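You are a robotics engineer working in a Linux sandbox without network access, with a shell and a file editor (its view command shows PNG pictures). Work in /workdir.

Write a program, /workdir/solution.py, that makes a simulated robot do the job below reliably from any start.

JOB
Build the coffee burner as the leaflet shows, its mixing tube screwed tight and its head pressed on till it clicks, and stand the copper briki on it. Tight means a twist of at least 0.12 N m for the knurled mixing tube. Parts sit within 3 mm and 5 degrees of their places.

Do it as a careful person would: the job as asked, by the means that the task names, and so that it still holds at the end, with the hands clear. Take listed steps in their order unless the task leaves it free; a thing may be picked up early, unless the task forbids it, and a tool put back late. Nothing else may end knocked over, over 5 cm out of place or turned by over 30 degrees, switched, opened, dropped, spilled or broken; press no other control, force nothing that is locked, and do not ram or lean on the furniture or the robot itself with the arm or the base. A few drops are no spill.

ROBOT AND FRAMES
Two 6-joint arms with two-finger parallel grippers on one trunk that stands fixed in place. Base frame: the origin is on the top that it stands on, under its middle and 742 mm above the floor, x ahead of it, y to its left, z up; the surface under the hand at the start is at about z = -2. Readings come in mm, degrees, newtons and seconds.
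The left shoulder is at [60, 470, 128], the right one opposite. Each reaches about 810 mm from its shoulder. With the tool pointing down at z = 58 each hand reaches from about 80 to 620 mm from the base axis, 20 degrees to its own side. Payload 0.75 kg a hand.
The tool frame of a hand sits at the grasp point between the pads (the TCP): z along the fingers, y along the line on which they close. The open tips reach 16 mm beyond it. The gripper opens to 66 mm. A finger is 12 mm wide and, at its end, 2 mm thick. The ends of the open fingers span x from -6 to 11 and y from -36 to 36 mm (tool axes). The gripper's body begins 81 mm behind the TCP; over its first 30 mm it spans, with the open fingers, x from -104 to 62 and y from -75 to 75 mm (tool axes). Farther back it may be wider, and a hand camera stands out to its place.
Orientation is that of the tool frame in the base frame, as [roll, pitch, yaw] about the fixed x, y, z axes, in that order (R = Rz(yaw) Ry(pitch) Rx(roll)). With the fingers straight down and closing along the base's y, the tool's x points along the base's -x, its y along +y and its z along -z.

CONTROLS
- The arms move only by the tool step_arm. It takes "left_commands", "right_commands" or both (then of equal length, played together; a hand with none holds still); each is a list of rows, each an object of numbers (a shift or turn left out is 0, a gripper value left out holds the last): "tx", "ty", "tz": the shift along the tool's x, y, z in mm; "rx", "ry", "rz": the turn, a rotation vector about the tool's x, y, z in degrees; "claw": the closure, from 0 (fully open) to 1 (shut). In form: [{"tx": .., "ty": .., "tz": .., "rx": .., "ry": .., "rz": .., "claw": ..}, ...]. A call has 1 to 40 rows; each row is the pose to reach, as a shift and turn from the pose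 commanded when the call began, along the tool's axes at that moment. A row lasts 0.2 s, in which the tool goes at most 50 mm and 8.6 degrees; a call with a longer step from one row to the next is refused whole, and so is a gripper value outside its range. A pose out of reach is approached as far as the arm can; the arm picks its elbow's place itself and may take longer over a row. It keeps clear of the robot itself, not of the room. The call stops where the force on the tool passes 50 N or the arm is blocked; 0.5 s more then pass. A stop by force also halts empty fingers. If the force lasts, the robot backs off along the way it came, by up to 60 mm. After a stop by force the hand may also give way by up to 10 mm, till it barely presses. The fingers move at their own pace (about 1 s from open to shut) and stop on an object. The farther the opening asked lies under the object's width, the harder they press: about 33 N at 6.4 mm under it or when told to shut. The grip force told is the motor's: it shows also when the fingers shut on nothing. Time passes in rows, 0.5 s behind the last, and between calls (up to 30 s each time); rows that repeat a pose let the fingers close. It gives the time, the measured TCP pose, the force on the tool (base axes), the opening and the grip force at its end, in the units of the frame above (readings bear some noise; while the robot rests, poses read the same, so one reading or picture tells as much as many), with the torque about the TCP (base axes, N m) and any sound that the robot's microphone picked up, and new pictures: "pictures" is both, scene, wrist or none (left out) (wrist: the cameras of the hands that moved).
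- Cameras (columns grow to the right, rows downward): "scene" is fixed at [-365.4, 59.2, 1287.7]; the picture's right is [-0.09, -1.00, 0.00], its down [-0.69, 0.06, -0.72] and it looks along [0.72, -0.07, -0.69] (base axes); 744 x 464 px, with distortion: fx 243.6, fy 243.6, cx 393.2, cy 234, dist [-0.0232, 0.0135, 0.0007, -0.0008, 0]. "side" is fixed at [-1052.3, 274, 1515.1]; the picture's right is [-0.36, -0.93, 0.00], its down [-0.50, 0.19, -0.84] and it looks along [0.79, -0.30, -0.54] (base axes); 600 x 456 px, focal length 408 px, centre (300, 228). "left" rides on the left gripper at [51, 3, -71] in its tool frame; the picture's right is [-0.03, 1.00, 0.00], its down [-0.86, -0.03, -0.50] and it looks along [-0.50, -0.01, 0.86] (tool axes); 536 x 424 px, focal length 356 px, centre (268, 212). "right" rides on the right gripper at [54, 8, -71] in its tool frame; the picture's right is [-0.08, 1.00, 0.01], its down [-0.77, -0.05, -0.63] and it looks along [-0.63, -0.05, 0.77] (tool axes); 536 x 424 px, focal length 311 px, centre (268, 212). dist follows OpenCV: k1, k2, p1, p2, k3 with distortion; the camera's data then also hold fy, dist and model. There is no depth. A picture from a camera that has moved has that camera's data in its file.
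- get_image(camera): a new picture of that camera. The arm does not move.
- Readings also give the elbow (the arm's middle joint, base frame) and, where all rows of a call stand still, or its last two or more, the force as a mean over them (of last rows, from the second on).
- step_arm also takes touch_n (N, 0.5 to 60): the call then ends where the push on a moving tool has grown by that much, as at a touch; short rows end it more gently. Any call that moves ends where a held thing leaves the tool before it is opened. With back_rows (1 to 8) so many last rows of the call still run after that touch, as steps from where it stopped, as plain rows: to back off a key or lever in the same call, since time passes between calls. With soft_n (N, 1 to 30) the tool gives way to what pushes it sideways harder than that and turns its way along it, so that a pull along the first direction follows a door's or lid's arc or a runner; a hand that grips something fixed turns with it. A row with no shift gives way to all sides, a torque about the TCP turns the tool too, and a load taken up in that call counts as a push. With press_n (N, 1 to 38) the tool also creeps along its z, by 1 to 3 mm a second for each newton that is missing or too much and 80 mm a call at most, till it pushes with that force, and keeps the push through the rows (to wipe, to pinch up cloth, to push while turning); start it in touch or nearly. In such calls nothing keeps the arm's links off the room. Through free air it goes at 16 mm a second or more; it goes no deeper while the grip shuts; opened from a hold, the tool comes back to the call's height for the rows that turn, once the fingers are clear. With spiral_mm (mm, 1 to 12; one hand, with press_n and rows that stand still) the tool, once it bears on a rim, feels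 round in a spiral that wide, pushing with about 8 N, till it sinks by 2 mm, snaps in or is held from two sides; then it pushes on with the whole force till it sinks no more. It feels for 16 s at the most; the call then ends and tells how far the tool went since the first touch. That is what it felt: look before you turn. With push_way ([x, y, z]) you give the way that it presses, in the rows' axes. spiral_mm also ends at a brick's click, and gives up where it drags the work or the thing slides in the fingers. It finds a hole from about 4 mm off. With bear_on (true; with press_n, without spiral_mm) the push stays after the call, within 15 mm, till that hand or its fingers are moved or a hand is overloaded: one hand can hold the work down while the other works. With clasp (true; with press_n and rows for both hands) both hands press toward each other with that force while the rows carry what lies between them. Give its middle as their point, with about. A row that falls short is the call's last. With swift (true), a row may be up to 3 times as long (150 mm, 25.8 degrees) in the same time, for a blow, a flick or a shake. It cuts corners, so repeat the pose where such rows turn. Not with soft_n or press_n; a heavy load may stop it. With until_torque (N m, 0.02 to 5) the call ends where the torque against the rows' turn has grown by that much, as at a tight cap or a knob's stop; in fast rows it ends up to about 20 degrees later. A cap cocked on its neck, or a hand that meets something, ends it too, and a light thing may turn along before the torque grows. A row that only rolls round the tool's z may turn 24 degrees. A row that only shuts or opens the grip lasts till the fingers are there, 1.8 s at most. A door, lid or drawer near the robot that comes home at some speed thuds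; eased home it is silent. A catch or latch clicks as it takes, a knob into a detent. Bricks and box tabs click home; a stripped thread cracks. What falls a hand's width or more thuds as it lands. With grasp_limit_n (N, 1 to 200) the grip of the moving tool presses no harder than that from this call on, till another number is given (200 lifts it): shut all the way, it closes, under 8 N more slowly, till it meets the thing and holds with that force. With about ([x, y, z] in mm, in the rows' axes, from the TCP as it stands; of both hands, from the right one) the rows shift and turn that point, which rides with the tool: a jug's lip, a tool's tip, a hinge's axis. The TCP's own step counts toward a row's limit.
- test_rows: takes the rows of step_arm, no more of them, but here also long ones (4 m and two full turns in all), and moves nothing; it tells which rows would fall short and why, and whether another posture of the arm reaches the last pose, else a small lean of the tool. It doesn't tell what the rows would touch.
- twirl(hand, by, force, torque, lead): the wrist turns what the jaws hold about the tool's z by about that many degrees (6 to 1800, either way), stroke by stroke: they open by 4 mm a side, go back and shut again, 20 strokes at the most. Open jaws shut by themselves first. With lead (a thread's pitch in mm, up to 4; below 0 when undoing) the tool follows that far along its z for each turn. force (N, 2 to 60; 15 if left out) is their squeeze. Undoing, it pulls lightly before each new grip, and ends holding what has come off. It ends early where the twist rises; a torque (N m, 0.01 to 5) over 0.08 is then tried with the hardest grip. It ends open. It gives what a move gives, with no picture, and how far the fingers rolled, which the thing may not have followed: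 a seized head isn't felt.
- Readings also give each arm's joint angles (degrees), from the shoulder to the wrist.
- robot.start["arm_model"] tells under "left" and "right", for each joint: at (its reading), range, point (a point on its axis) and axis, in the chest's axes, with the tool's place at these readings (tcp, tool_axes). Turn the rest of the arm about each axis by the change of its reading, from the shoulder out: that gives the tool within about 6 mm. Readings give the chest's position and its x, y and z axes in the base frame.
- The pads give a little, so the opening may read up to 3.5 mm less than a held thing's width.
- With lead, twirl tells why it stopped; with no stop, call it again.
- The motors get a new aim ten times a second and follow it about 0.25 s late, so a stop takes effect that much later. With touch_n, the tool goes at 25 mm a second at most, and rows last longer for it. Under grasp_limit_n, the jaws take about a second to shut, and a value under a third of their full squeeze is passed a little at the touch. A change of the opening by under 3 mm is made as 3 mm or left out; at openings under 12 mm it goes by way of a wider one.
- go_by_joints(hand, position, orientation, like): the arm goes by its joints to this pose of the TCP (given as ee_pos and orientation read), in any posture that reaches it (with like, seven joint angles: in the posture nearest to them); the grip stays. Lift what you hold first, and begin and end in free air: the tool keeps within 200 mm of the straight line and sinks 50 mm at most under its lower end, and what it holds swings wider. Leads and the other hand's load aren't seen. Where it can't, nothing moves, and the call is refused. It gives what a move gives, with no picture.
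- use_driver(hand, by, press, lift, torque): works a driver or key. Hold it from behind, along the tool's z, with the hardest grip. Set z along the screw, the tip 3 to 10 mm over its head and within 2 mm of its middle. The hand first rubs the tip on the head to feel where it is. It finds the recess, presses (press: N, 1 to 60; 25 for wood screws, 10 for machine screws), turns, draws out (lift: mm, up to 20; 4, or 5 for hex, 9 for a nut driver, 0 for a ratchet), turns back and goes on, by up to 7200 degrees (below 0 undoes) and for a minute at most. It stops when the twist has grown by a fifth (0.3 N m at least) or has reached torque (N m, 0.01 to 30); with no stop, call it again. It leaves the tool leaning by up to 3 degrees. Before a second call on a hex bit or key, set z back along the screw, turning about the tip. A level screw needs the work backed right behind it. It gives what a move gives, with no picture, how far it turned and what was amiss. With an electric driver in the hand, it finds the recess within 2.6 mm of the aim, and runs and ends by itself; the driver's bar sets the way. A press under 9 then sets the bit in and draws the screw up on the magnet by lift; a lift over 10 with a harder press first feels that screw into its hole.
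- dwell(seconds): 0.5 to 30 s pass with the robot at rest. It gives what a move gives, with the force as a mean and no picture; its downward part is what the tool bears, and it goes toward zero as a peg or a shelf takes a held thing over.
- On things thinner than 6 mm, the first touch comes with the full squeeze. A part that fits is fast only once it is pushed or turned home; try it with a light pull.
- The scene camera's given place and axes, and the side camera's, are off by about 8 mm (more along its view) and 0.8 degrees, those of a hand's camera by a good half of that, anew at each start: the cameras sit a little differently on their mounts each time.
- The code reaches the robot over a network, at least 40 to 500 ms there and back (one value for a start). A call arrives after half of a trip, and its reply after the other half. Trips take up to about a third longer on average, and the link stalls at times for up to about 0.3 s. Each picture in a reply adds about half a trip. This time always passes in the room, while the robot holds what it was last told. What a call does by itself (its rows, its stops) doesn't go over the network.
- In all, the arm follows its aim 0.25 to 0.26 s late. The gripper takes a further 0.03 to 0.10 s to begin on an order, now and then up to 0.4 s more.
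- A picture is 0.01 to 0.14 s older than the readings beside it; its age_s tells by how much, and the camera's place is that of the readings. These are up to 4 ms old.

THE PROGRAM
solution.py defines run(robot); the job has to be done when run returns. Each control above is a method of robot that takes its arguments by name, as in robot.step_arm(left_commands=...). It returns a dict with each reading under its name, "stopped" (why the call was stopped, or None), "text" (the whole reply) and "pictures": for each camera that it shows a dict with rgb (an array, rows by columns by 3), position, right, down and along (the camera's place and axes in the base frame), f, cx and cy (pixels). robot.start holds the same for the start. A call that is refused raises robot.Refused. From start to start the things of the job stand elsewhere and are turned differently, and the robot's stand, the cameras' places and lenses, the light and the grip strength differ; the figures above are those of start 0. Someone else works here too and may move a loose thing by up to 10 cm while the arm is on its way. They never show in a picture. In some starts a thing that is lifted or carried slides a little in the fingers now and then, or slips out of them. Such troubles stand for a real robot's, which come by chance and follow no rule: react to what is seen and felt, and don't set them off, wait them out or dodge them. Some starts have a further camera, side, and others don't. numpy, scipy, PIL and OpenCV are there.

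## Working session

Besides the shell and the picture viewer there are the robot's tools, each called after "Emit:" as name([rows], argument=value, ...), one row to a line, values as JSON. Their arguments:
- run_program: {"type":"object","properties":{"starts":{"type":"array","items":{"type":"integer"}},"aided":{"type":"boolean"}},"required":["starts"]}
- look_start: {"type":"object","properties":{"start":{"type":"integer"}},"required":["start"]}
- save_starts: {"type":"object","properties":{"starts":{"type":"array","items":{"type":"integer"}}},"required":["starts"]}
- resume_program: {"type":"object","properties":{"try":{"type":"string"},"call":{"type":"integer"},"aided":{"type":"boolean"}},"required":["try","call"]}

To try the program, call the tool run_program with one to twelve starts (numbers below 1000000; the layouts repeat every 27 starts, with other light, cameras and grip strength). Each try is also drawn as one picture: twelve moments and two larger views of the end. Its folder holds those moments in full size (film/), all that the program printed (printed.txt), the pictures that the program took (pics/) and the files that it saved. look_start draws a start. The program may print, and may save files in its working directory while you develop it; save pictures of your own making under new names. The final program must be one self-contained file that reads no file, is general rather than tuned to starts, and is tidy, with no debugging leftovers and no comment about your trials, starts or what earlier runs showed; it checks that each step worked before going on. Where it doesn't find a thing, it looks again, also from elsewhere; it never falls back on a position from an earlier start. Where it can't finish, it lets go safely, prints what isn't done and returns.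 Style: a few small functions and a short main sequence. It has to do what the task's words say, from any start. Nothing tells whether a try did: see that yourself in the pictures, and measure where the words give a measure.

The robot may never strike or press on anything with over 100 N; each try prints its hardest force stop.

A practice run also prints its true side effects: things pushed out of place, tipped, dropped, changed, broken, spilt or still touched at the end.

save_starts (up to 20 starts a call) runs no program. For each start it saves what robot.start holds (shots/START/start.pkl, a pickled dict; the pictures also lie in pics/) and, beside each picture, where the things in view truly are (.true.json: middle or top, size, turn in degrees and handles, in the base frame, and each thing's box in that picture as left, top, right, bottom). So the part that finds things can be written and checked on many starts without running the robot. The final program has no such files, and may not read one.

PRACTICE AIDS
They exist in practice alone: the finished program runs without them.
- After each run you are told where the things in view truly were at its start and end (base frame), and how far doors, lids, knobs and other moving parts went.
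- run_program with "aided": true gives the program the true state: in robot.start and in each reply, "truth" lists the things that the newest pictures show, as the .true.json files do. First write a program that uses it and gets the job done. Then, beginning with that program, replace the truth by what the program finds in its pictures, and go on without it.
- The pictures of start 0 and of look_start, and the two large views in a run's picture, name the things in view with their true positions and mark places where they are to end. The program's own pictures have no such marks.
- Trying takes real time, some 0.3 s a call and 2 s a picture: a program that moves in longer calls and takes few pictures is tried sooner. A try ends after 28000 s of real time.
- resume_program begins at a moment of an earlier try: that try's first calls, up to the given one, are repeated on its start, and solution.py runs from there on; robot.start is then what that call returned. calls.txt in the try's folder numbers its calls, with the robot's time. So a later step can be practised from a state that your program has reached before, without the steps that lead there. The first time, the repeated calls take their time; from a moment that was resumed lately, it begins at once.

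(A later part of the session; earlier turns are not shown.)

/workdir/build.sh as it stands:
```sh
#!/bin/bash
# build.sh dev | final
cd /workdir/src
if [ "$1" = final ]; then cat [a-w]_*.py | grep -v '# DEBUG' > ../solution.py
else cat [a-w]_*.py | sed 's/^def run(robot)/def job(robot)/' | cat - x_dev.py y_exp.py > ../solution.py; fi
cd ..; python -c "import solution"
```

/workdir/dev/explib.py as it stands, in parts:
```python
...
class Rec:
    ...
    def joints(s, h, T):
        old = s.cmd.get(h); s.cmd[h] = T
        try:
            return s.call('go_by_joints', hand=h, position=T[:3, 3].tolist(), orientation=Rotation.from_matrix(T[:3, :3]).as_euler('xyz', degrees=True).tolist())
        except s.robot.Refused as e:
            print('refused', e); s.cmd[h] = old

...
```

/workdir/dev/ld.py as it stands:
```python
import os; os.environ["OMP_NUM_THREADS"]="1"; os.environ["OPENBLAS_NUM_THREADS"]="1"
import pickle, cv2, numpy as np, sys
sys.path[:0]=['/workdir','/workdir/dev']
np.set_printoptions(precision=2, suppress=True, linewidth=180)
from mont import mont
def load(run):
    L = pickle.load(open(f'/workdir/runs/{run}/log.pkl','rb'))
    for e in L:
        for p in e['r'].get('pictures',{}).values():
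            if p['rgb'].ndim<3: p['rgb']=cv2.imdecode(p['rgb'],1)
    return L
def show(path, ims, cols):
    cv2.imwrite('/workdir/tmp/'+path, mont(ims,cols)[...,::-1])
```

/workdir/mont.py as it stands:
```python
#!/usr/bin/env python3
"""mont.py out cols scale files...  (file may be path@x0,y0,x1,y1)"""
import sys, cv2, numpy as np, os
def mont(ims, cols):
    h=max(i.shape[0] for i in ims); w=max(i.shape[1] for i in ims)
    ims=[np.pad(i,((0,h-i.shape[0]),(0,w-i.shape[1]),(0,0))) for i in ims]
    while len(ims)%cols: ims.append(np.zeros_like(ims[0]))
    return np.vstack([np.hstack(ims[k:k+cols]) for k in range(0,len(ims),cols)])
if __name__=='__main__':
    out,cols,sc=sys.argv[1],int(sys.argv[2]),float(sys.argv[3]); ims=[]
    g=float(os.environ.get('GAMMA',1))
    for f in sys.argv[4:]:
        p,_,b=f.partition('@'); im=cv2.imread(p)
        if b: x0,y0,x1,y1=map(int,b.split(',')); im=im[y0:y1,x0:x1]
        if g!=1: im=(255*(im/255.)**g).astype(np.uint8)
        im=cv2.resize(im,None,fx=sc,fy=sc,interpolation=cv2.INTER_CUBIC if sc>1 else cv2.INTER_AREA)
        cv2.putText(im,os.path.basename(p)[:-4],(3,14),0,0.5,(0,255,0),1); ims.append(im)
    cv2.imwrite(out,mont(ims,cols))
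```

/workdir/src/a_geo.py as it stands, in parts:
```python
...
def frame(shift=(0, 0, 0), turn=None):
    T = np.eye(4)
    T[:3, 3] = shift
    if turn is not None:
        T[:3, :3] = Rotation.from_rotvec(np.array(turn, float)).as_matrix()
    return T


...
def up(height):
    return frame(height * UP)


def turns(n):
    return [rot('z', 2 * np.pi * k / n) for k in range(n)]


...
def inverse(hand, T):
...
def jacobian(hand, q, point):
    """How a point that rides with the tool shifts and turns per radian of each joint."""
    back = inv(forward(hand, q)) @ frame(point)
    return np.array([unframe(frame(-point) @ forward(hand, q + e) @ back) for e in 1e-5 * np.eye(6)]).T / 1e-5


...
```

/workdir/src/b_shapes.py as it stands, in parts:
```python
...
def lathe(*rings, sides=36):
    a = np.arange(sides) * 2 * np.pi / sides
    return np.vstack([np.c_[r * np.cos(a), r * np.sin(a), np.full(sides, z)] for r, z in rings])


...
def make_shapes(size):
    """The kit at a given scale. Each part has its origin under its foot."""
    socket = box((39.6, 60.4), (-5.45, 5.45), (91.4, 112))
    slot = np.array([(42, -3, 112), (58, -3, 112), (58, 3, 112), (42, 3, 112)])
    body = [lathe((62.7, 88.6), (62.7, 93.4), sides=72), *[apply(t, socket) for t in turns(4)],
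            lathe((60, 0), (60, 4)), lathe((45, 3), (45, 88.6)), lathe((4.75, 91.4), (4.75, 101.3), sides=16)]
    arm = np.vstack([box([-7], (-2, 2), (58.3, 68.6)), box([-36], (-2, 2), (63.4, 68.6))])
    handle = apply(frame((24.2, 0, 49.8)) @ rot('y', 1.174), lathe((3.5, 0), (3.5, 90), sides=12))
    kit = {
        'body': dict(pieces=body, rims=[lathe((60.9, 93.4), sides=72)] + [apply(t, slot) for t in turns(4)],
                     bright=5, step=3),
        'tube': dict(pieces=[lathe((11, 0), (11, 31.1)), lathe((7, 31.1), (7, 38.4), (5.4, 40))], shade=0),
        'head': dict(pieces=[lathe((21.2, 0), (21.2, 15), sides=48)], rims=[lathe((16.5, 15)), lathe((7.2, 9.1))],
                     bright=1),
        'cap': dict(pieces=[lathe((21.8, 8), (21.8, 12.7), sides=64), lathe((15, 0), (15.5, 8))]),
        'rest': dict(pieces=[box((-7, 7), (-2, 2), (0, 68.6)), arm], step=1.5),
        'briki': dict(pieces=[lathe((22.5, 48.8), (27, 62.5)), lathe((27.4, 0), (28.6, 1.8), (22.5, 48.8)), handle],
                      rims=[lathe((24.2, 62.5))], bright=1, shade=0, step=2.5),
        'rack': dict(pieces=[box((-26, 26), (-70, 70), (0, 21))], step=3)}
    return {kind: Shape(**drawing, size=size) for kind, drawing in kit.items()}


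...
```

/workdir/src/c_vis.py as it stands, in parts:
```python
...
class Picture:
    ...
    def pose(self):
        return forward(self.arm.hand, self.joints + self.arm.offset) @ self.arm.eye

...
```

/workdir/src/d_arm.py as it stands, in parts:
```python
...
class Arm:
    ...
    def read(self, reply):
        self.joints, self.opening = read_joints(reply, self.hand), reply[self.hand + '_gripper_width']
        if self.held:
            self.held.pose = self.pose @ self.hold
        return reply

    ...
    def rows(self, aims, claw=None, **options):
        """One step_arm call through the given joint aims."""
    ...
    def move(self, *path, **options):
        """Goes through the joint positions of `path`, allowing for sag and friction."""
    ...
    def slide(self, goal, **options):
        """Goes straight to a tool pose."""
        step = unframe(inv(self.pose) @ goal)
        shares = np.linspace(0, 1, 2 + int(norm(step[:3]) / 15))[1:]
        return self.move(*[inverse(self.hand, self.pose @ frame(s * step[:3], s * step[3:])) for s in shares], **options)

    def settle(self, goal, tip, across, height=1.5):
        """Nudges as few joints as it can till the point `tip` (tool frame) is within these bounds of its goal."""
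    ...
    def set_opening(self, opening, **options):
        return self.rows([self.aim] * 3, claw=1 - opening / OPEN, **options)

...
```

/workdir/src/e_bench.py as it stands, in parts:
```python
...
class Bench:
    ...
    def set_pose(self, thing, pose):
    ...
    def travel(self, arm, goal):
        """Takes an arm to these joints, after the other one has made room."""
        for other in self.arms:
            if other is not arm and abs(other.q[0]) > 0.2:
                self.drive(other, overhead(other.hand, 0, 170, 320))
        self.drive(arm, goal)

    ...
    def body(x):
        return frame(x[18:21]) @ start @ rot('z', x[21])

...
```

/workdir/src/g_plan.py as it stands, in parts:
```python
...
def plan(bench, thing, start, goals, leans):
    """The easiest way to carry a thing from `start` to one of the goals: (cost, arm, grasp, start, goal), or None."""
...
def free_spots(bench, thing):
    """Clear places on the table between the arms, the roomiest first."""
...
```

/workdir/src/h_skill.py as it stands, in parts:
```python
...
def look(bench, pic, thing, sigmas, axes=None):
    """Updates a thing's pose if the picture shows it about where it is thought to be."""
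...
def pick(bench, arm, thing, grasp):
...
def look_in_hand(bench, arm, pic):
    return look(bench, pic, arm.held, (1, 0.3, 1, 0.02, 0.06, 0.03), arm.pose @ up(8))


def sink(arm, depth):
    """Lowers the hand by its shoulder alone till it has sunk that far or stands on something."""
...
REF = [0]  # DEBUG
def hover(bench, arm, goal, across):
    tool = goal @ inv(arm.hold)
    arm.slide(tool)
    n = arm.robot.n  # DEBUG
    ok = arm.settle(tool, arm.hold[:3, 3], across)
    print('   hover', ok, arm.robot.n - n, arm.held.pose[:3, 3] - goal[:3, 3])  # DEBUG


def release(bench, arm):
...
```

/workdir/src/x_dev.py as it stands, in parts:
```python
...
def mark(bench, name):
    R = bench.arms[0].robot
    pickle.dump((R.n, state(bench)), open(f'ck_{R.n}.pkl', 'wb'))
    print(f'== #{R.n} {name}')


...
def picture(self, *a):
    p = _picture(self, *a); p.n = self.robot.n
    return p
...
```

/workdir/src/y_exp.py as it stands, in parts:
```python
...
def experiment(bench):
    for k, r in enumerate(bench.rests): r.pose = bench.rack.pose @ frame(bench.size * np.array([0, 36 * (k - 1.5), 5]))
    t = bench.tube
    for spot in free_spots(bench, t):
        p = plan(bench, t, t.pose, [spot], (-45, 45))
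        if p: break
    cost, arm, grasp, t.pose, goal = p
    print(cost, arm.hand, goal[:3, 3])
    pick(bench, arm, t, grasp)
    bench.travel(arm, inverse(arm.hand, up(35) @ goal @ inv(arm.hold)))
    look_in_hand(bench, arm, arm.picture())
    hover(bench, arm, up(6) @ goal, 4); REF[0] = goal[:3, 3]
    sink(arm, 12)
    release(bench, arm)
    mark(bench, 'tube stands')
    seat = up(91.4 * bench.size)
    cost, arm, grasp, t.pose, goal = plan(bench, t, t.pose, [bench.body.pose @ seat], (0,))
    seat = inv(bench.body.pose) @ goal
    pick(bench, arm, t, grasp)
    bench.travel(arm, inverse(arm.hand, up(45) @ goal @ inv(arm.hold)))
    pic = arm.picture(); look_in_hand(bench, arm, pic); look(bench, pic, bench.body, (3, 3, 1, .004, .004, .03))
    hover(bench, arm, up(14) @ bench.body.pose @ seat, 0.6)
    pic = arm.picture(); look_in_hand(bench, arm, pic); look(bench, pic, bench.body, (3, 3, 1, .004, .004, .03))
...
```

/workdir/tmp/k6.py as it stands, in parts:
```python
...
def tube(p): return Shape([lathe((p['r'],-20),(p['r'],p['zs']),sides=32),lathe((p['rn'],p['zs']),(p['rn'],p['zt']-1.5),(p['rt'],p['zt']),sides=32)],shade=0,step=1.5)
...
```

```bash
cd /workdir/src && python - <<'E'
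s=open('y_exp.py').read()
a=s.index("    for spot in free_spots"); b=s.index("    mark(bench, 'tube stands')")
s=s[:a]+'''    spots = free_spots(bench, t)[:12]
    LE = (-130, -110, -90, -70, -50, -42, 42, 50, 70, 90, 110, 130)
    ways = [plan(bench, t, t.pose, spots, LE)]
    if not ways[0]:
        att = up(-bench.table) @ frame(-t.pose[:3, 3] * (1, 1, 0)) @ t.pose
        for spot, turn in product(spots, turns(8)):
            mid = spot @ turn @ att
            ways = [plan(bench, t, t.pose, [mid], LE), plan(bench, t, mid, spots, LE)]
            if all(ways): break
    for cost, arm, grasp, start, goal in ways:
        print(cost, arm.hand, goal[:3, 3])
        t.pose = start
        pick(bench, arm, t, grasp)
        bench.travel(arm, inverse(arm.hand, up(35) @ goal @ inv(arm.hold)))
        look_in_hand(bench, arm, arm.picture())
        hover(bench, arm, up(6) @ goal, 3); REF[0] = goal[:3, 3]
        sink(arm, 12)
        release(bench, arm)
    t.pose = frame(t.pose[:3, 3])
'''+s[b:]
open('y_exp.py','w').write(s)
E
cd ..; ./build.sh
```

```text
(no output)
```

Emit:
resume_program(try="007_start3", call=85, aided=true)

```text
start 3: the program ran to its end; ended at 419 s after 66 calls; force stops 0; side effects: the hand isn't clear of gazaki body; picture: runs/009_start3/film.png
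truly, at the start (base frame, mm): burner body middle [181.0, -9.0, 50.0], turned 176.0 degrees; flame cap middle [122.0, 243.0, -2.0], turned -31.0 degrees; pot rest middle [99.0, -127.0, 32.0], turned -107.0 degrees; pot rest middle [135.0, -137.0, 32.0], turned -107.0 degrees; pot rest middle [170.0, -148.0, 32.0], turned -107.0 degrees; pot rest middle [206.0, -158.0, 32.0], turned -107.0 degrees; copper briki middle [137.0, -310.0, 37.0], turned 6.0 degrees; knurled mixing tube middle [222.0, 143.0, 3.0], turned -74.0 degrees; burner head middle [255.0, 348.0, 0.0], turned 148.0 degrees; leaflet middle [462.0, -177.0, 120.0], turned -101.0 degrees; pot rest rack middle [148.0, -157.0, 3.0], turned -107.0 degrees; ouzo glass middle [354.0, -575.0, 47.0], turned -68.0 degrees
truly, at the end (base frame, mm): burner body middle [173.0, -4.0, 50.0], turned 48.0 degrees; flame cap middle [122.0, 243.0, -2.0], turned -31.0 degrees; pot rest middle [99.0, -127.0, 32.0], turned -107.0 degrees; pot rest middle [135.0, -137.0, 32.0], turned -107.0 degrees; pot rest middle [170.0, -148.0, 32.0], turned -107.0 degrees; pot rest middle [206.0, -158.0, 32.0], turned -107.0 degrees; copper briki middle [137.0, -310.0, 37.0], turned 6.0 degrees; knurled mixing tube middle [173.0, -4.0, 108.0], turned 147.0 degrees; burner head middle [255.0, 348.0, 0.0], turned 148.0 degrees; pot rest rack middle [148.0, -157.0, 3.0], turned -107.0 degrees; ouzo glass middle [354.0, -575.0, 47.0], turned -68.0 degrees; leaflet middle [462.0, -177.0, 120.0], turned -101.0 degrees
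tion: [176.4, -2.2, -49.4]
left_force: [1.8, -2.8, 0.3]
left_mean force: [0.75, -3.27, 0.38]
left_ft_torque: [-0.08, 0.0, 0.04]
left_gripper_width: 55.4
left_grip_force: 0.1
left_joint angles: [75.8, 25.8, 0.0, 75.2, 2.3, 75.4, -154.3]
left_elbow: [105.1, 292.3, 372.1]
right_ee_pos: [228.0, -468.1, 321.0]
right_orientation: [179.7, -8.3, 180.0]
right_force: [2.6, -0.2, 2.9]
right_mean force: [2.63, 0.53, 2.37]
right_ft_torque: [0.02, -0.02, 0.01]
right_gripper_width: 66.0
right_grip_force: 0.1
right_joint angles: [0.3, -27.7, 0.0, 98.8, 0.4, 117.3, 0.4]
right_elbow: [-26.9, -470.1, 421.1]
chest position: [0.0, -0.0, 127.9]
chest axes: [[1.0, 0.0, 0.0], [0.0, 1.0, 0.0], [0.0, 0.0, 1.0]]
head pan, tilt: [-10.0, 68.8]
fingers rolled: 691.0
strokes: 7
time: 416.4
left_ee_pos: [170.6, -6.9, 110.4]
left_orientation: [178.2, -3.3, -71.0]
left_force: [-0.7, 4.5, -0.1]
left_mean force: [-0.76, 4.28, -0.61]
left_ft_torque: [-0.01, 0.04, -0.01]
left_gripper_width: 65.8
left_grip_force: 0.1
left_joint angles: [76.3, 25.8, 0.0, 76.3, 1.6, 74.4, -175.1]
left_elbow: [104.0, 290.9, 372.1]
right_ee_pos: [227.7, -468.2, 321.0]
right_orientation: [179.7, -8.4, 180.0]
right_force: [-0.5, -0.2, -0.8]
right_mean force: [-0.85, -0.27, -1.42]
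right_ft_torque: [0.01, -0.05, 0.01]
right_gripper_width: 66.0
right_grip_force: 0.0
right_joint angles: [0.3, -27.8, 0.0, 98.8, 0.4, 117.4, 0.4]
right_elbow: [-26.9, -470.1, 421.1]
chest position: [0.0, -0.0, 127.9]
chest axes: [[1.0, 0.0, 0.0], [0.0, 1.0, 0.0], [0.0, 0.0, 1.0]]
head pan, tilt: [-10.0, 68.8]
fingers rolled: 500.0
strokes: 5
ack (most recent call last):
  File "solution.py", line 863, in run
    experiment(restore(R, st))
    ~~~~~~~~~~^^^^^^^^^^^^^^^^
  File "solution.py", line 914, in experiment
    release(bench, arm)
    ~~~~~~~^^^^^^^^^^^^
  File "solution.py", line 768, in release
    arm.slide(up(45) @ arm.pose)
    ~~~~~~~~~^^^^^^^^^^^^^^^^^^^
  File "solution.py", line 434, in slide
    return self.move(*[inverse(self.hand, self.pose @ frame(s * step[:3], s * step[3:])) for s in shares], **options)
           ~~~~~~~~~^^^^^^^^^^^^^^^^^^^^^^^^^^^^^^^^^^^^^^^^^^^^^^^^^^^^^^^^^^^^^^^^^^^^^^^^^^^^^^^^^^^^^^^^^^^^^^^^^
  File "solution.py", line 425, in move
    reply = self.rows(steps + steps[-1:], **options)
  File "solution.py", line 399, in rows
    raise Trouble(f"the {self.hand} arm stopped short ({reply['stopped'] or 'out of reach'})")
<run_path>.Trouble: the left arm stopped short (out of reach)

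calls 151 cpu 3
```

```bash
cd /workdir && grep -v -E '^(right_|chest|head pan|left_(el|ori|mean|grip_))' runs/009_start3/printed.txt | head -70; python dev/sh.py 009; python - <<'E'
import sys; sys.path.insert(0,'/workdir/dev')
from ld import *
L=load('009_start3')
for e in L:
    if e['name']=='twirl': print([k for k in e['r'] if not k.startswith(('left','right'))], e['r']['stopped'])
print(L[-1]['r']['text'][-600:])
E
```

```text
5.921344146390502 left [90.   90.    0.58]
   #87 look tube 0.72 [0.3  4.01 0.64] [-0.04 -0.    0.28]
   grasp error [-0.77  0.28  0.59 -0.21 -0.02 -0.17]
   #95 grip 21.6 22.9 30.0
   #99 look tube 0.84 [-0.06 -0.24  0.83] [ 0.51 -0.29  0.06]
   hover True 0 [ 0.15 -0.02  0.99]
      sink [-0.03  0.39  4.11] [-0.23  0.26  0.51 -0.01 -0.18 -0.28] [-0.4, 1.8, 0.1]
      sink [-0.35  0.9   2.36] [-0.27  0.05  0.56  0.06 -0.15 -0.08] [-1.2, 4.0, 4.3]
      sink [-0.59  0.88  2.06] [-0.22 -0.23  0.5  -0.02 -0.08  0.02] [-1.8, 5.1, 9.2]
      sink [-0.57  0.99  2.11] [-0.24 -0.46  0.3   0.09  0.32 -0.28] [-0.6, 3.8, 11.9]
2.5286937056611287 left [180.   150.   -10.87]
   #110 look tube 0.93 [-1.83  3.11  0.72] [ 0.   -0.01 -0.  ]
   grasp error [ 0.51  0.31 -0.29 -0.21  0.05  0.18]
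   #116 grip 21.6 22.9 30.1
   #120 look tube 0.95 [ 0.3  -0.22 -0.6 ] [-0.19 -0.42  0.09]
   hover True 0 [ 0.16  0.11 -0.87]
      sink [-0.99  1.31  1.49] [-0.14  0.42  0.52  0.41 -0.28 -0.09] [-2.7, 3.7, 0.9]
      sink [-1.28  1.21  1.35] [-0.11 -0.    0.32  0.33 -0.02 -0.2 ] [-1.9, 4.6, 5.3]
      sink [-1.26  1.35  1.48] [ 0.07  0.02  0.19  0.17  0.33 -0.2 ] [-1.9, 5.2, 7.0]
== #127 tube stands
   #129 look tube 0.6 [ 0.48 -0.22 -2.65] [-0.29 -0.2   0.1 ]
   grasp error [-0.2  -0.45 -0.2   0.03  0.05  0.2 ]
   #136 grip 22.1 22.9 29.7
   #139 look tube 0.7 [-0.11 -0.1   0.87] [2.47 0.82 0.08]
   #139 look body 0.8 [-0.17  0.44  0.46] [-0.09  0.05  0.02]
   hover True 2 [-0.44  0.36 -0.46]
   #143 look tube 0.66 [-0.02  0.2   0.49] [-0.28 -0.25  0.05]
   #143 look body 0.71 [-0.07 -0.12  0.18] [-0.04  0.03 -0.05]
      sink [-0.31 -0.29 13.99] [ 0.06  0.79  0.51  0.05 -0.07  0.14] [0.5, -0.3, 0.2]
      sink [-0.21 -0.65 13.99] [0.06 0.55 0.52 0.08 0.05 0.13] [-1.2, 0.6, 0.4]
== #146 on stud
time: 322.2
left_ee_pos: [172.9, -7.9, 116.1]
left_force: [1.8, -2.8, 0.3]
left_ft_torque: [-0.08, 0.0, 0.04]
left_gripper_width: 55.4
left_joint angles: [75.8, 25.8, 0.0, 75.2, 2.3, 75.4, -154.3]
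fingers rolled: 691.0
strokes: 7
time: 416.4
left_ee_pos: [170.6, -6.9, 110.4]
left_force: [-0.7, 4.5, -0.1]
left_ft_torque: [-0.01, 0.04, -0.01]
left_gripper_width: 65.8
left_joint angles: [76.3, 25.8, 0.0, 76.3, 1.6, 74.4, -175.1]
fingers rolled: 500.0
strokes: 5
ack (most recent call last):
  File "solution.py", line 863, in run
    experiment(restore(R, st))
    ~~~~~~~~~~^^^^^^^^^^^^^^^^
  File "solution.py", line 914, in experiment
    release(bench, arm)
    ~~~~~~~^^^^^^^^^^^^
  File "solution.py", line 768, in release
    arm.slide(up(45) @ arm.pose)
    ~~~~~~~~~^^^^^^^^^^^^^^^^^^^
  File "solution.py", line 434, in slide
    return self.move(*[inverse(self.hand, self.pose @ frame(s * step[:3], s * step[3:])) for s in shares], **options)
           ~~~~~~~~~^^^^^^^^^^^^^^^^^^^^^^^^^^^^^^^^^^^^^^^^^^^^^^^^^^^^^^^^^^^^^^^^^^^^^^^^^^^^^^^^^^^^^^^^^^^^^^^^^
  File "solution.py", line 425, in move
    reply = self.rows(steps + steps[-1:], **options)
  File "solution.py", line 399, in rows
    raise Trouble(f"the {self.hand} arm stopped short ({reply['stopped'] or 'out of reach'})")
<run_path>.Trouble: the left arm stopped short (out of reach)

calls 151 cpu 3
['stopped', 'text', 'time', 'chest position', 'chest axes', 'head pan, tilt', 'fingers rolled', 'strokes', 'truth', 'pictures'] None
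['stopped', 'text', 'time', 'chest position', 'chest axes', 'head pan, tilt', 'fingers rolled', 'strokes', 'truth', 'pictures'] None
ached as far as the arm can: row 4 (row 4: joint 6 at its end (1 is at the shoulder); short by 9.0 mm and 1.0 degrees)
right_ee_pos: [227.7, -468.2, 321.0]
right_orientation: [179.7, -8.4, 180.0]
right_force: [-0.8, -1.1, -1.1]
right_ft_torque: [0.05, -0.08, 0.02]
right_gripper_width: 66.0
right_grip_force: 0.0
right_joint angles: [0.3, -27.8, 0.0, 98.8, 0.4, 117.4, 0.4]
right_elbow: [-26.9, -470.1, 421.1]
left joints allow a turn about the tool's z of: [0.0, -350.0]
chest position: [0.0, -0.0, 127.9]
chest axes: [[1.0, 0.0, 0.0], [0.0, 1.0, 0.0], [0.0, 0.0, 1.0]]
head pan, tilt: [-10.0, 68.8]
```

View /workdir/tmp/a.png

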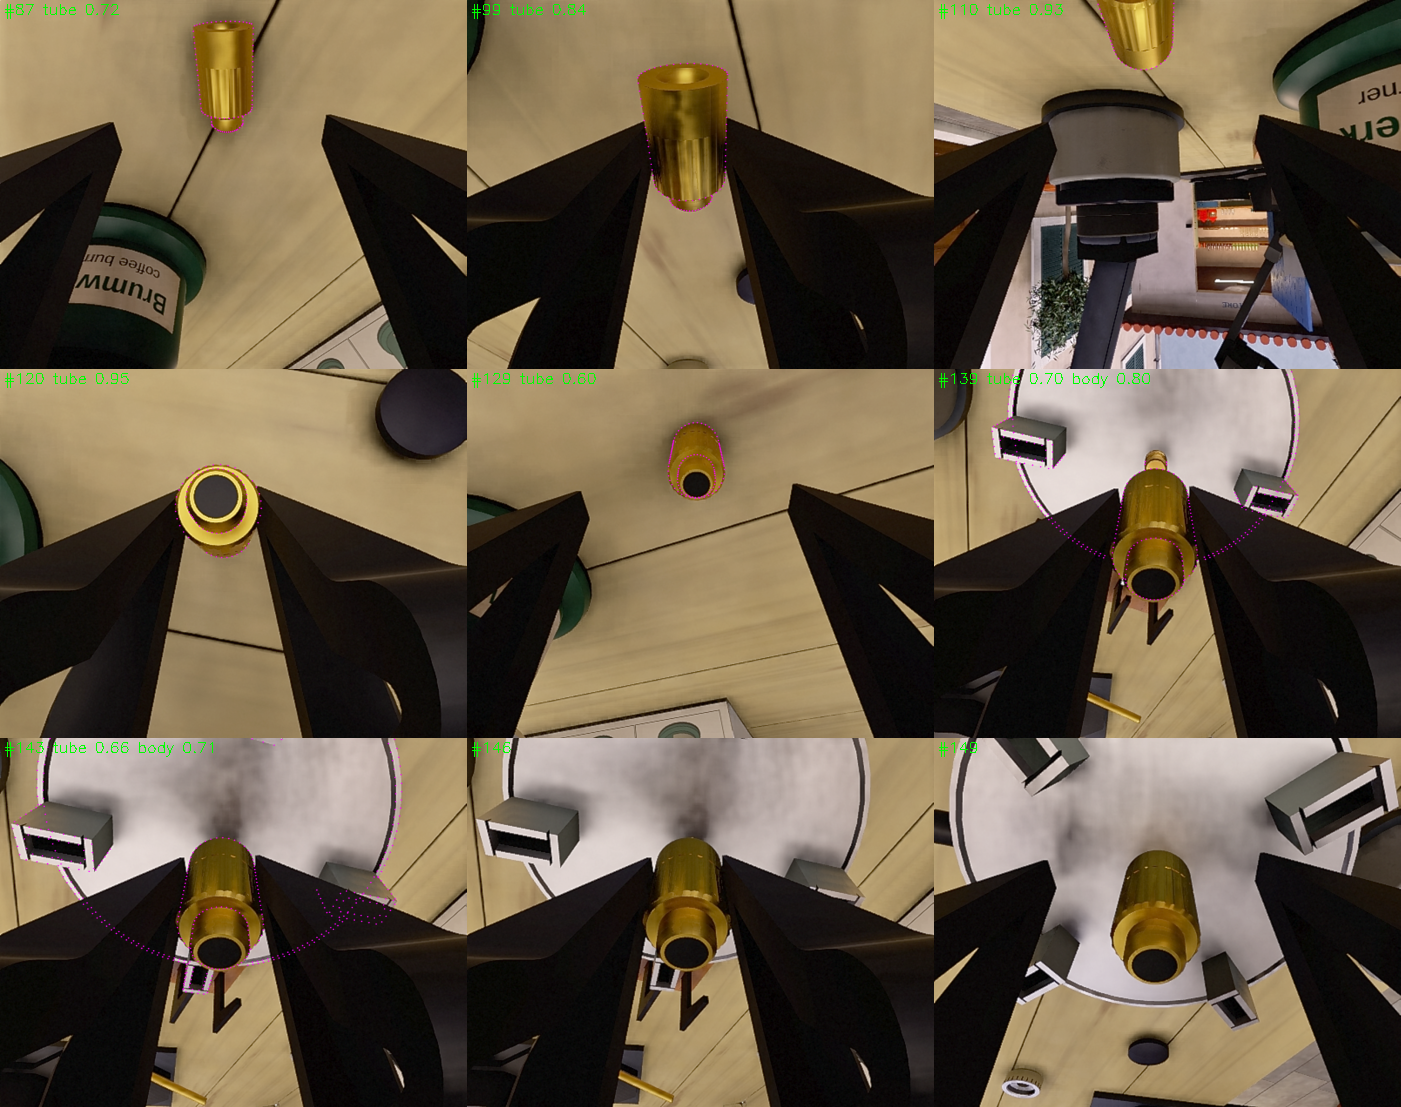

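```bash
cd /workdir/src && python - <<'E'
s=open('b_shapes.py').read()
s=s.replace("""lathe((7, 31.1), (7, 38.4), (5.4, 40))], shade=0),""","""lathe((7, 31.1), (7, 40))], rims=[lathe((5.4, 40))], shade=0),""")
open('b_shapes.py','w').write(s)
E
cat > y_exp.py <<'E'
RESUME = '/workdir/runs/009_start3/ck_146.pkl'
def experiment(bench):
    arm = bench.arms[0]; R = arm.robot
    ref = (bench.body.pose @ up(91.4 * bench.size))[:3, 3]
    def rep(tag, r):
        print('#%d' % R.n, tag, arm.held.pose[:3, 3] - ref, round(np.degrees(arm.joints[5]), 1), np.degrees(arm.joints - arm.aim), r['left_mean force'], r['left_ft_torque'][2], arm.opening, r['stopped'] or '')
    for k in range(12):
        r = arm.move(arm.q + (0, 2.5 / 480, 0, 0, 0, 0)); rep('sink', r)
        if r['left_mean force'][2] > 6: break
    def roll(deg):
        n = int(abs(deg) / 8) + 1
        return arm.rows([arm.aim + np.radians([0, 0, 0, 0, 0, deg * min(n, k + 1) / n]) for k in range(n + 2)])
    mark(bench, 'pressed')
    for stroke in range(6):
        while np.degrees(arm.joints[5]) < 140:
            r = roll(20); rep('turn', r)
            if r['left_mean force'][2] < 6: arm.rows([arm.aim + np.radians([0, .12, 0, 0, 0, 0])])
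            if abs(r['left_ft_torque'][2]) > 0.3:
                mark(bench, 'tight'); arm.picture(); return
        arm.set_opening(32); rep('back', roll(-280)); arm.set_opening(0)
        mark(bench, 'stroke')
E
cd ..; ./build.sh
```

```text
(no output)
```

Emit:
resume_program(try="009_start3", call=146, aided=true)

```text
start 3: the program ran to its end; ended at 260 s after 1 calls; force stops 0; side effects: gazaki tube is still touched; picture: runs/010_start3/film.png
truly, at the start (base frame, mm): burner body middle [181.0, -9.0, 50.0], turned 176.0 degrees; flame cap middle [122.0, 243.0, -2.0], turned -31.0 degrees; pot rest middle [99.0, -127.0, 32.0], turned -107.0 degrees; pot rest middle [135.0, -137.0, 32.0], turned -107.0 degrees; pot rest middle [170.0, -148.0, 32.0], turned -107.0 degrees; pot rest middle [206.0, -158.0, 32.0], turned -107.0 degrees; copper briki middle [137.0, -310.0, 37.0], turned 6.0 degrees; knurled mixing tube middle [222.0, 143.0, 3.0], turned -74.0 degrees; burner head middle [255.0, 348.0, 0.0], turned 148.0 degrees; leaflet middle [462.0, -177.0, 120.0], turned -101.0 degrees; pot rest rack middle [148.0, -157.0, 3.0], turned -107.0 degrees; ouzo glass middle [354.0, -575.0, 47.0], turned -68.0 degrees
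truly, at the end (base frame, mm): burner body middle [181.0, -9.0, 50.0], turned 176.0 degrees; flame cap middle [122.0, 243.0, -2.0], turned -31.0 degrees; pot rest middle [99.0, -127.0, 32.0], turned -107.0 degrees; pot rest middle [135.0, -137.0, 32.0], turned -107.0 degrees; pot rest middle [170.0, -148.0, 32.0], turned -107.0 degrees; pot rest middle [206.0, -158.0, 32.0], turned -107.0 degrees; copper briki middle [137.0, -310.0, 37.0], turned 6.0 degrees; knurled mixing tube middle [181.0, -10.0, 122.0], turned -60.0 degrees; burner head middle [255.0, 348.0, 0.0], turned 148.0 degrees; pot rest rack middle [148.0, -157.0, 3.0], turned -107.0 degrees; leaflet middle [462.0, -177.0, 120.0], turned -101.0 degrees; ouzo glass middle [354.0, -575.0, 47.0], turned -68.0 degrees
Traceback (most recent call last):
  File "solution.py", line 863, in run
    experiment(restore(R, st))
    ~~~~~~~~~~^^^^^^^^^^^^^^^^
  File "solution.py", line 880, in experiment
    r = arm.move(arm.q + (0, 2.5 / 480, 0, 0, 0, 0)); rep('sink', r)
                                                      ~~~^^^^^^^^^^^
  File "solution.py", line 878, in rep
    print('#%d' % R.n, tag, arm.held.pose[:3, 3] - ref, round(np.degrees(arm.joints[5]), 1), np.degrees(arm.joints - arm.aim), r['left_mean force'], r['left_ft_torque'][2], arm.opening, r['stopped'] or '')
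                                                                                                                               ~^^^^^^^^^^^^^^^^^^^
KeyError: 'left_mean force'

calls 147 cpu 0
```

```bash
cd /workdir; head -3 runs/009_start3/calls.txt; cat runs/010_start3/printed.txt | cut -c1-150
```

```text
1 1.1 s go_by_joints
2 1.9 s go_by_joints
3 6.5 s step_arm
Traceback (most recent call last):
  File "solution.py", line 863, in run
    experiment(restore(R, st))
    ~~~~~~~~~~^^^^^^^^^^^^^^^^
  File "solution.py", line 880, in experiment
    r = arm.move(arm.q + (0, 2.5 / 480, 0, 0, 0, 0)); rep('sink', r)
                                                      ~~~^^^^^^^^^^^
  File "solution.py", line 878, in rep
    print('#%d' % R.n, tag, arm.held.pose[:3, 3] - ref, round(np.degrees(arm.joints[5]), 1), np.degrees(arm.joints - arm.aim), r['left_mean force'], r
                                                                                                                               ~^^^^^^^^^^^^^^^^^^^
KeyError: 'left_mean force'

calls 147 cpu 0
```

```bash
cd /workdir; sed -i "s/left_mean force/left_force/g" src/y_exp.py; ./build.sh
```

```text
(no output)
```

Emit:
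resume_program(try="009_start3", call=146)

```text
start 3: the program ran to its end; ended at 418 s after 93 calls; force stops 0; side effects: gazaki body is still touched; gazaki tube is still touched; picture: runs/011_start3/film.png
truly, at the start (base frame, mm): burner body middle [181.0, -9.0, 50.0], turned 176.0 degrees; flame cap middle [122.0, 243.0, -2.0], turned -31.0 degrees; pot rest middle [99.0, -127.0, 32.0], turned -107.0 degrees; pot rest middle [135.0, -137.0, 32.0], turned -107.0 degrees; pot rest middle [170.0, -148.0, 32.0], turned -107.0 degrees; pot rest middle [206.0, -158.0, 32.0], turned -107.0 degrees; copper briki middle [137.0, -310.0, 37.0], turned 6.0 degrees; knurled mixing tube middle [222.0, 143.0, 3.0], turned -74.0 degrees; burner head middle [255.0, 348.0, 0.0], turned 148.0 degrees; leaflet middle [462.0, -177.0, 120.0], turned -101.0 degrees; pot rest rack middle [148.0, -157.0, 3.0], turned -107.0 degrees; ouzo glass middle [354.0, -575.0, 47.0], turned -68.0 degrees
truly, at the end (base frame, mm): burner body middle [159.0, -12.0, 50.0], turned -50.0 degrees; flame cap middle [122.0, 243.0, -2.0], turned -31.0 degrees; pot rest middle [99.0, -127.0, 32.0], turned -107.0 degrees; pot rest middle [135.0, -137.0, 32.0], turned -107.0 degrees; pot rest middle [170.0, -148.0, 32.0], turned -107.0 degrees; pot rest middle [206.0, -158.0, 32.0], turned -107.0 degrees; copper briki middle [137.0, -310.0, 37.0], turned 6.0 degrees; knurled mixing tube middle [159.0, -12.0, 111.0], turned 167.0 degrees; burner head middle [255.0, 348.0, 0.0], turned 148.0 degrees; pot rest rack middle [148.0, -157.0, 3.0], turned -107.0 degrees; leaflet middle [462.0, -177.0, 120.0], turned -101.0 degrees; ouzo glass middle [354.0, -575.0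, 47.0], turned -68.0 degrees
0.18 18.7 
#213 turn [-3.79 -2.44 -7.61] -58.8 [-0.05 -0.05 -0.17 -0.3   0.42 -0.65] [-0.5, -0.4, 10.3] 0.25 18.7 
#214 turn [-3.83 -2.48 -7.46] -38.9 [-0.05 -0.03 -0.24 -0.33  0.45 -0.76] [-1.3, 0.7, 9.3] 0.26 18.7 
#215 turn [-4.26 -2.6  -7.33] -18.9 [-0.17 -0.04 -0.25 -0.23  0.43 -0.75] [-1.8, 4.2, 7.3] 0.28 18.7 
#216 turn [-3.98 -2.58 -7.45] 1.2 [-0.17  0.05 -0.37 -0.22  0.53 -0.64] [-2.1, 5.2, 7.2] 0.28 18.7 
#217 turn [-3.33 -3.06 -7.35] 21.2 [-0.17  0.07 -0.43 -0.14  0.45 -0.66] [0.1, -0.7, 9.5] 0.26 18.7 
#218 turn [-3.   -3.06 -7.43] 41.1 [-0.17  0.05 -0.39 -0.12  0.4  -0.75] [-1.3, 0.8, 8.9] 0.28 18.7 
#219 turn [-3.08 -2.5  -7.69] 61.4 [-0.18 -0.05 -0.16 -0.13  0.33 -0.45] [-0.5, 2.5, 6.7] 0.14 18.7 
#220 turn [-3.1  -2.59 -7.46] 81.1 [-0.18 -0.1  -0.13 -0.15  0.33 -0.76] [-1.0, 0.6, 7.1] 0.17 18.7 
#221 turn [-2.9  -2.52 -7.57] 101.1 [-0.17 -0.12 -0.06 -0.12  0.32 -0.74] [-3.0, 3.2, 7.7] 0.15 18.7 
#222 turn [-2.49 -3.28 -7.63] 121.5 [-0.18 -0.13 -0.05 -0.05  0.14 -0.36] [-0.6, 0.1, 8.1] 0.17 18.7 
#223 turn [-2.57 -3.46 -7.66] 141.3 [-0.18 -0.13 -0.04 -0.04  0.15 -0.56] [-1.1, -0.4, 9.2] 0.28 18.7 
#225 back [ 0.38 -3.46 -7.48] -137.5 [ 0.15 -0.07 -0.18  0.19  0.13  0.65] [1.9, -1.9, 10.9] -0.29 33.0 
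== #226 stroke
#227 turn [-0.22 -3.63 -7.29] -118.7 [ 0.15 -0.11 -0.14  0.09  0.05 -0.56] [-0.4, 1.0, 6.3] 0.1 14.8 
#228 turn [-0.82 -3.62 -7.69] -98.6 [ 0.14 -0.05 -0.16 -0.02  0.04 -0.46] [-1.5, 4.4, 7.1] 0.1 14.8 
#229 turn [-2.18 -3.69 -7.56] -78.6 [ 0.06 -0.07 -0.15 -0.19  0.05 -0.45] [-1.4, 3.7, 7.0] 0.19 14.8 
#230 turn [-3.   -3.35 -7.17] -58.7 [ 0.03 -0.12 -0.15 -0.32  0.13 -0.55] [0.4, -3.4, 10.2] 0.23 14.8 
#231 turn [-4.17 -3.05 -7.13] -38.8 [-0.06 -0.12 -0.15 -0.43  0.23 -0.66] [-0.9, 0.1, 9.5] 0.24 14.8 
#232 turn [-6.6  -2.73 -7.24] -18.7 [-0.35 -0.11 -0.15 -0.42  0.43 -0.56] [-1.6, 3.3, 7.7] 0.21 14.8 
#233 turn [-7.95 -3.24 -7.44] 1.2 [-0.55 -0.06 -0.19 -0.41  0.41 -0.65] [-2.8, -0.7, 7.3] 0.19 14.8 
#234 turn [-7.5  -2.52 -7.53] 21.3 [-0.54 -0.06 -0.17 -0.34  0.54 -0.57] [-2.6, 3.1, 8.0] 0.16 14.6 
#235 turn [-7.18 -2.74 -7.46] 41.4 [-0.54 -0.06 -0.19 -0.33  0.51 -0.47] [-3.5, 1.7, 9.2] 0.17 14.6 
#236 turn [-7.1  -3.   -7.27] 61.4 [-0.56 -0.11 -0.14 -0.32  0.44 -0.46] [-2.1, -0.3, 8.0] 0.22 14.6 
#237 turn [-7.7  -2.83 -7.41] 81.4 [-0.63 -0.22  0.06 -0.32  0.34 -0.46] [-3.1, 1.5, 8.3] 0.22 14.6 
#238 turn [-6.66 -3.02 -7.48] 101.2 [-0.56 -0.13 -0.07 -0.25  0.43 -0.67] [-2.9, 4.2, 7.1] 0.31 14.6 
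== #238 tight
calls 239 cpu 1
```

```bash
cd /workdir; cat runs/011_start3/printed.txt | cut -c1-150 | head -n -12
```

```text
#147 sink [ 0.12 -1.98 13.75] 2.0 [ 0.06  0.32  0.54  0.07 -0.24  0.14] [-0.8, -0.3, 1.9] -0.01 22.1 
#148 sink [-0.49 -1.01  9.27] 2.0 [ 0.06  0.48  0.7  -0.    0.01  0.14] [-0.1, 3.7, -1.2] 0.0 22.1 
#149 sink [-1.31  0.38  3.51] 2.0 [ 0.06  0.75  0.5  -0.02  0.32  0.13] [-1.2, 5.4, -1.4] -0.05 22.1 
#150 sink [-1.53 -0.04  3.58] 2.0 [0.02 0.23 0.25 0.09 0.28 0.12] [-2.8, 5.8, 2.1] -0.02 22.1 
#151 sink [-1.56  0.06  3.4 ] 2.0 [0.06 0.03 0.47 0.08 0.15 0.13] [-1.0, 7.4, 3.0] -0.02 22.1 
#152 sink [-1.62  0.11  3.53] 2.0 [ 0.06 -0.18  0.44  0.07  0.18  0.13] [-1.8, 7.6, 5.5] 0.02 22.1 
#153 sink [-1.44  0.17  3.35] 2.0 [ 0.05 -0.15  0.09  0.15  0.55  0.12] [-2.6, 8.4, 5.3] -0.03 22.1 
#154 sink [-1.35 -0.23  3.47] 2.0 [ 0.06 -0.33  0.33  0.08  0.41  0.15] [-2.8, 8.1, 7.0] -0.01 22.1 
== #154 pressed
#155 turn [-1.07 -0.88  3.43] 21.3 [ 0.14 -0.22  0.15 -0.12  0.44 -0.55] [0.0, 5.0, 8.0] 0.07 22.1 
#156 turn [-0.69 -1.36  3.35] 41.5 [ 0.15 -0.2   0.15 -0.14  0.32 -0.37] [0.1, 4.8, 7.0] 0.08 22.1 
#157 turn [-0.62 -1.64  3.15] 61.6 [ 0.13 -0.11  0.03 -0.15  0.42 -0.26] [-1.7, 4.7, 7.7] 0.05 22.1 
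#158 turn [-0.52 -1.83  3.07] 81.8 [ 0.13 -0.1   0.04 -0.14  0.42 -0.07] [-0.6, 2.8, 6.7] 0.05 22.1 
#159 turn [-0.36 -2.4   2.73] 101.2 [ 0.04 -0.05  0.02  0.05  0.33 -0.65] [-0.8, 1.0, 8.1] 0.08 22.1 
#160 turn [-0.3  -2.61  2.62] 121.3 [ 0.04 -0.04  0.03  0.06  0.33 -0.56] [-0.1, 3.9, 8.1] 0.04 22.1 
#161 turn [-0.39 -3.16  2.55] 141.4 [ 0.07 -0.03  0.03 -0.03  0.24 -0.47] [0.3, 3.7, 6.7] 0.06 22.1 
#163 back [-1.85 -1.44 -7.44] -137.7 [ 0.09  0.76  0.64 -0.1  -0.15  0.45] [0.6, -0.7, 0.1] -0.08 32.0 
== #164 stroke
#165 turn [-1.87 -1.03 -7.31] -118.2 [ 0.13  0.76  0.62 -0.12 -0.07 -0.05] [-0.2, -0.5, -0.6] 0.05 21.6 
#167 turn [-2.12 -0.11 -7.4 ] -98.2 [ 0.08  0.65  0.62 -0.    0.12 -0.07] [-0.9, 5.8, -0.3] 0.07 21.6 
#169 turn [-2.14 -0.15 -7.35] -78.3 [ 0.08  0.56  0.55  0.    0.13 -0.17] [-1.4, 5.2, -0.2] 0.04 21.6 
#171 turn [-2.25 -0.08 -7.65] -58.3 [ 0.07  0.5   0.52 -0.01  0.12 -0.15] [-1.9, 5.0, 0.2] 0.06 21.6 
#173 turn [-2.   -0.18 -7.31] -38.7 [ 0.04  0.43  0.36  0.08  0.23 -0.56] [-2.0, 6.5, 1.3] 0.15 21.6 
#175 turn [-2.3  -0.25 -7.6 ] -19.0 [ 0.03  0.37  0.33 -0.03  0.23 -0.85] [-1.2, 1.1, 6.8] 0.24 21.6 
#176 turn [-2.51 -0.66 -7.36] 1.4 [-0.07  0.39  0.24  0.06  0.22 -0.45] [-1.3, 3.0, 4.8] 0.23 21.6 
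#178 turn [-2.53 -0.69 -7.4 ] 21.3 [-0.06  0.27  0.24 -0.03  0.23 -0.57] [-0.9, 4.2, 4.5] 0.2 21.6 
#180 turn [-2.31 -0.92 -7.45] 41.1 [-0.08  0.23  0.12 -0.02  0.31 -0.75] [-1.4, 3.3, 4.2] 0.22 21.6 
#182 turn [-2.16 -1.23 -7.39] 61.3 [-0.08  0.14  0.06 -0.04  0.34 -0.55] [-1.6, 3.6, 5.8] 0.22 21.6 
#184 turn [-2.17 -1.19 -7.32] 81.3 [-0.08  0.02  0.05 -0.05  0.43 -0.54] [-0.9, 3.6, 5.7] 0.16 21.6 
#186 turn [-2.47 -1.93 -7.38] 101.2 [-0.11 -0.09  0.05 -0.12  0.32 -0.67] [-1.5, 1.4, 6.9] 0.14 21.6 
#187 turn [-2.43 -2.44 -7.43] 120.9 [-0.12 -0.09  0.06 -0.11  0.23 -0.95] [-1.6, 1.1, 9.9] 0.26 21.6 
#188 turn [-2.1  -2.76 -7.64] 141.3 [-0.11 -0.05  0.02 -0.02  0.22 -0.57] [-0.8, -0.7, 10.0] 0.29 21.6 
#190 back [ 0.96 -3.09 -7.23] -137.9 [ 0.18 -0.11  0.05  0.3  -0.06  0.25] [1.7, 1.0, 5.7] -0.1 33.8 
== #191 stroke
#192 turn [-0.76 -3.12 -7.43] -118.8 [ 0.18 -0.02 -0.07 -0.09  0.12 -0.66] [-0.7, 2.8, 6.0] 0.12 16.9 
#193 turn [-1.   -3.5  -7.37] -98.7 [ 0.16  0.01 -0.12 -0.12  0.05 -0.57] [0.7, 1.1, 6.0] 0.13 16.9 
#194 turn [-1.63 -3.   -7.47] -78.6 [ 0.15  0.05 -0.18 -0.22  0.22 -0.47] [-1.4, 3.9, 4.6] 0.12 16.6 
#196 turn [-1.99 -2.71 -7.38] -58.9 [ 0.16 -0.03 -0.25 -0.31  0.34 -0.77] [-1.6, 0.9, 9.4] 0.22 16.6 
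#197 turn [-3.4  -2.62 -7.32] -38.7 [-0.02 -0.03 -0.27 -0.3   0.42 -0.56] [-1.3, 1.0, 9.5] 0.19 16.6 
#198 turn [-4.01 -2.59 -7.54] -18.7 [-0.11  0.05 -0.36 -0.31  0.53 -0.57] [-2.8, 4.1, 7.8] 0.23 16.6 
#199 turn [-3.71 -2.44 -7.53] 1.3 [-0.13  0.05 -0.36 -0.23  0.53 -0.55] [-2.1, 2.6, 8.2] 0.24 16.6 
#200 turn [-3.35 -2.36 -7.55] 21.1 [-0.12  0.05 -0.36 -0.22  0.54 -0.77] [-1.2, 2.0, 9.0] 0.25 16.6 
#201 turn [-2.89 -2.31 -7.42] 41.3 [-0.14 -0.03 -0.26 -0.12  0.43 -0.56] [-1.3, 1.8, 6.9] 0.27 16.4 
#202 turn [-2.73 -2.47 -7.62] 61.3 [-0.14 -0.05 -0.17 -0.12  0.32 -0.56] [-0.6, -1.5, 8.9] 0.22 16.4 
#203 turn [-2.77 -2.64 -7.46] 81.1 [-0.15 -0.03 -0.25 -0.14  0.43 -0.75] [-2.9, 5.1, 7.0] 0.27 16.4 
#204 turn [-2.94 -3.32 -7.62] 101.1 [-0.15 -0.06 -0.17 -0.23  0.24 -0.75] [0.5, -3.3, 10.9] 0.18 16.4 
#205 turn [-2.74 -3.15 -7.59] 121.4 [-0.16 -0.06 -0.17 -0.13  0.33 -0.46] [-1.6, 4.3, 6.8] 0.1 16.4 
#206 turn [-2.96 -4.2  -7.48] 141.2 [-0.21 -0.02 -0.25 -0.11  0.23 -0.66] [-1.8, 0.7, 6.6] 0.11 16.4 
#208 back [-0.32 -3.9  -7.44] -137.6 [ 0.03 -0.14 -0.06  0.26 -0.07  0.54] [1.5, -1.7, 9.6] -0.16 34.1 
== #209 stroke
#210 turn [-0.87 -3.38 -7.55] -118.6 [ 0.17 -0.13 -0.05 -0.12  0.04 -0.46] [0.7, -0.7, 10.1] 0.13 18.7 
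#211 turn [-2.33 -2.84 -7.4 ] -98.6 [ 0.08 -0.14 -0.06 -0.22  0.23 -0.46] [-2.3, 3.6, 7.1] 0.12 18.7 
#212 turn [-2.98 -2.84 -7.37] -78.5 [ 0.09 -0.14 -0.07 -0.4   0.22 -0.36] [-1.6, -1.1, 10.1] 0.18 18.7 
#213 turn [-3.79 -2.44 -7.61] -58.8 [-0.05 -0.05 -0.17 -0.3   0.42 -0.65] [-0.5, -0.4, 10.3] 0.25 18.7 
#214 turn [-3.83 -2.48 -7.46] -38.9 [-0.05 -0.03 -0.24 -0.33  0.45 -0.76] [-1.3, 0.7, 9.3] 0.26 18.7 
#215 turn [-4.26 -2.6  -7.33] -18.9 [-0.17 -0.04 -0.25 -0.23  0.43 -0.75] [-1.8, 4.2, 7.3] 0.28 18.7 
#216 turn [-3.98 -2.58 -7.45] 1.2 [-0.17  0.05 -0.37 -0.22  0.53 -0.64] [-2.1, 5.2, 7.2] 0.28 18.7 
#217 turn [-3.33 -3.06 -7.35] 21.2 [-0.17  0.07 -0.43 -0.14  0.45 -0.66] [0.1, -0.7, 9.5] 0.26 18.7 
#218 turn [-3.   -3.06 -7.43] 41.1 [-0.17  0.05 -0.39 -0.12  0.4  -0.75] [-1.3, 0.8, 8.9] 0.28 18.7 
#219 turn [-3.08 -2.5  -7.69] 61.4 [-0.18 -0.05 -0.16 -0.13  0.33 -0.45] [-0.5, 2.5, 6.7] 0.14 18.7 
#220 turn [-3.1  -2.59 -7.46] 81.1 [-0.18 -0.1  -0.13 -0.15  0.33 -0.76] [-1.0, 0.6, 7.1] 0.17 18.7 
#221 turn [-2.9  -2.52 -7.57] 101.1 [-0.17 -0.12 -0.06 -0.12  0.32 -0.74] [-3.0, 3.2, 7.7] 0.15 18.7 
#222 turn [-2.49 -3.28 -7.63] 121.5 [-0.18 -0.13 -0.05 -0.05  0.14 -0.36] [-0.6, 0.1, 8.1] 0.17 18.7 
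#223 turn [-2.57 -3.46 -7.66] 141.3 [-0.18 -0.13 -0.04 -0.04  0.15 -0.56] [-1.1, -0.4, 9.2] 0.28 18.7 
#225 back [ 0.38 -3.46 -7.48] -137.5 [ 0.15 -0.07 -0.18  0.19  0.13  0.65] [1.9, -1.9, 10.9] -0.29 33.0 
== #226 stroke
#227 turn [-0.22 -3.63 -7.29] -118.7 [ 0.15 -0.11 -0.14  0.09  0.05 -0.56] [-0.4, 1.0, 6.3] 0.1 14.8 
#228 turn [-0.82 -3.62 -7.69] -98.6 [ 0.14 -0.05 -0.16 -0.02  0.04 -0.46] [-1.5, 4.4, 7.1] 0.1 14.8 
```

```bash
cd /workdir/src && cat > y_exp.py <<'E'
RESUME = '/workdir/runs/009_start3/ck_146.pkl'
K = np.array([4, 4, 3.8, 1.8, 1.8, 0.8]) * 1000 * 57.3
def experiment(bench):
    arm = bench.arms[0]; R = arm.robot
    seat = bench.body.pose @ up(91.4 * bench.size); ref = seat[:3, 3]
    def rep(tag, r):
        print('#%d' % R.n, tag, arm.held.pose[:3, 3] - ref, round(np.degrees(arm.joints[5]), 1), np.degrees(arm.joints - arm.aim), r['left_force'], r['left_ft_torque'][2], arm.opening, r['stopped'] or '')
    T0 = arm.pose
    for rows in (1, 3, 6):
        E = []
        for k in range(6):
            arm.slide(up(32) @ T0); e = []
            for a, b in ((32, 12), (12, 4)):
                arm.move(*[inverse('left', up(z) @ T0) for z in np.linspace(a, b, rows + 1)[1:]])
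                e += list(arm.pose[:3, 3] - (up(b) @ T0)[:3, 3])
            E.append(e + list(np.degrees(arm.joints - arm.aim)))
        print(rows, np.mean(E, 0), '\n ', np.std(E, 0))
    arm.settle(T0, arm.hold[:3, 3], 0.7, 3)
    rep('down', arm.slide(up(-12) @ T0))
    def roll(deg):
        n = int(abs(deg) / 8) + 1
        return arm.rows([arm.aim + np.radians([0, 0, 0, 0, 0, deg * min(n, k + 1) / n]) for k in range(n + 1)])
    for stroke in range(4):
        load = -18 * jacobian('left', arm.q, arm.pose[:3, 3])[2] / K
        rep('press', arm.rows([arm.aim + load * s for s in (.3, .6, 1, 1)]))
        hi = 0
        while np.degrees(arm.joints[5]) < 140 and hi < 3:
            r = roll(20 if not hi else 5); rep('turn', r)
            hi += r['left_ft_torque'][2] > .2
        rep('unload', arm.rows([arm.aim - load * s for s in (.5, 1, 1)]))
        rep('open', arm.set_opening(34))
        if hi == 3: break
        rep('back', roll(-280)); arm.set_opening(0)
    arm.held = None; bench.tube.seat = up(91.4 * bench.size); bench.set_pose(bench.body, bench.body.pose)
    arm.slide(up(45) @ arm.pose); arm.set_opening(66)
    pic = arm.picture(); look(bench, pic, bench.body, (3, 3, 1, .004, .004, .3)); look(bench, pic, bench.tube, (.5, .5, 2, .004, .004, .03))
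    mark(bench, 'screwed')
E
cd ..; ./build.sh
```

```text
(no output)
```

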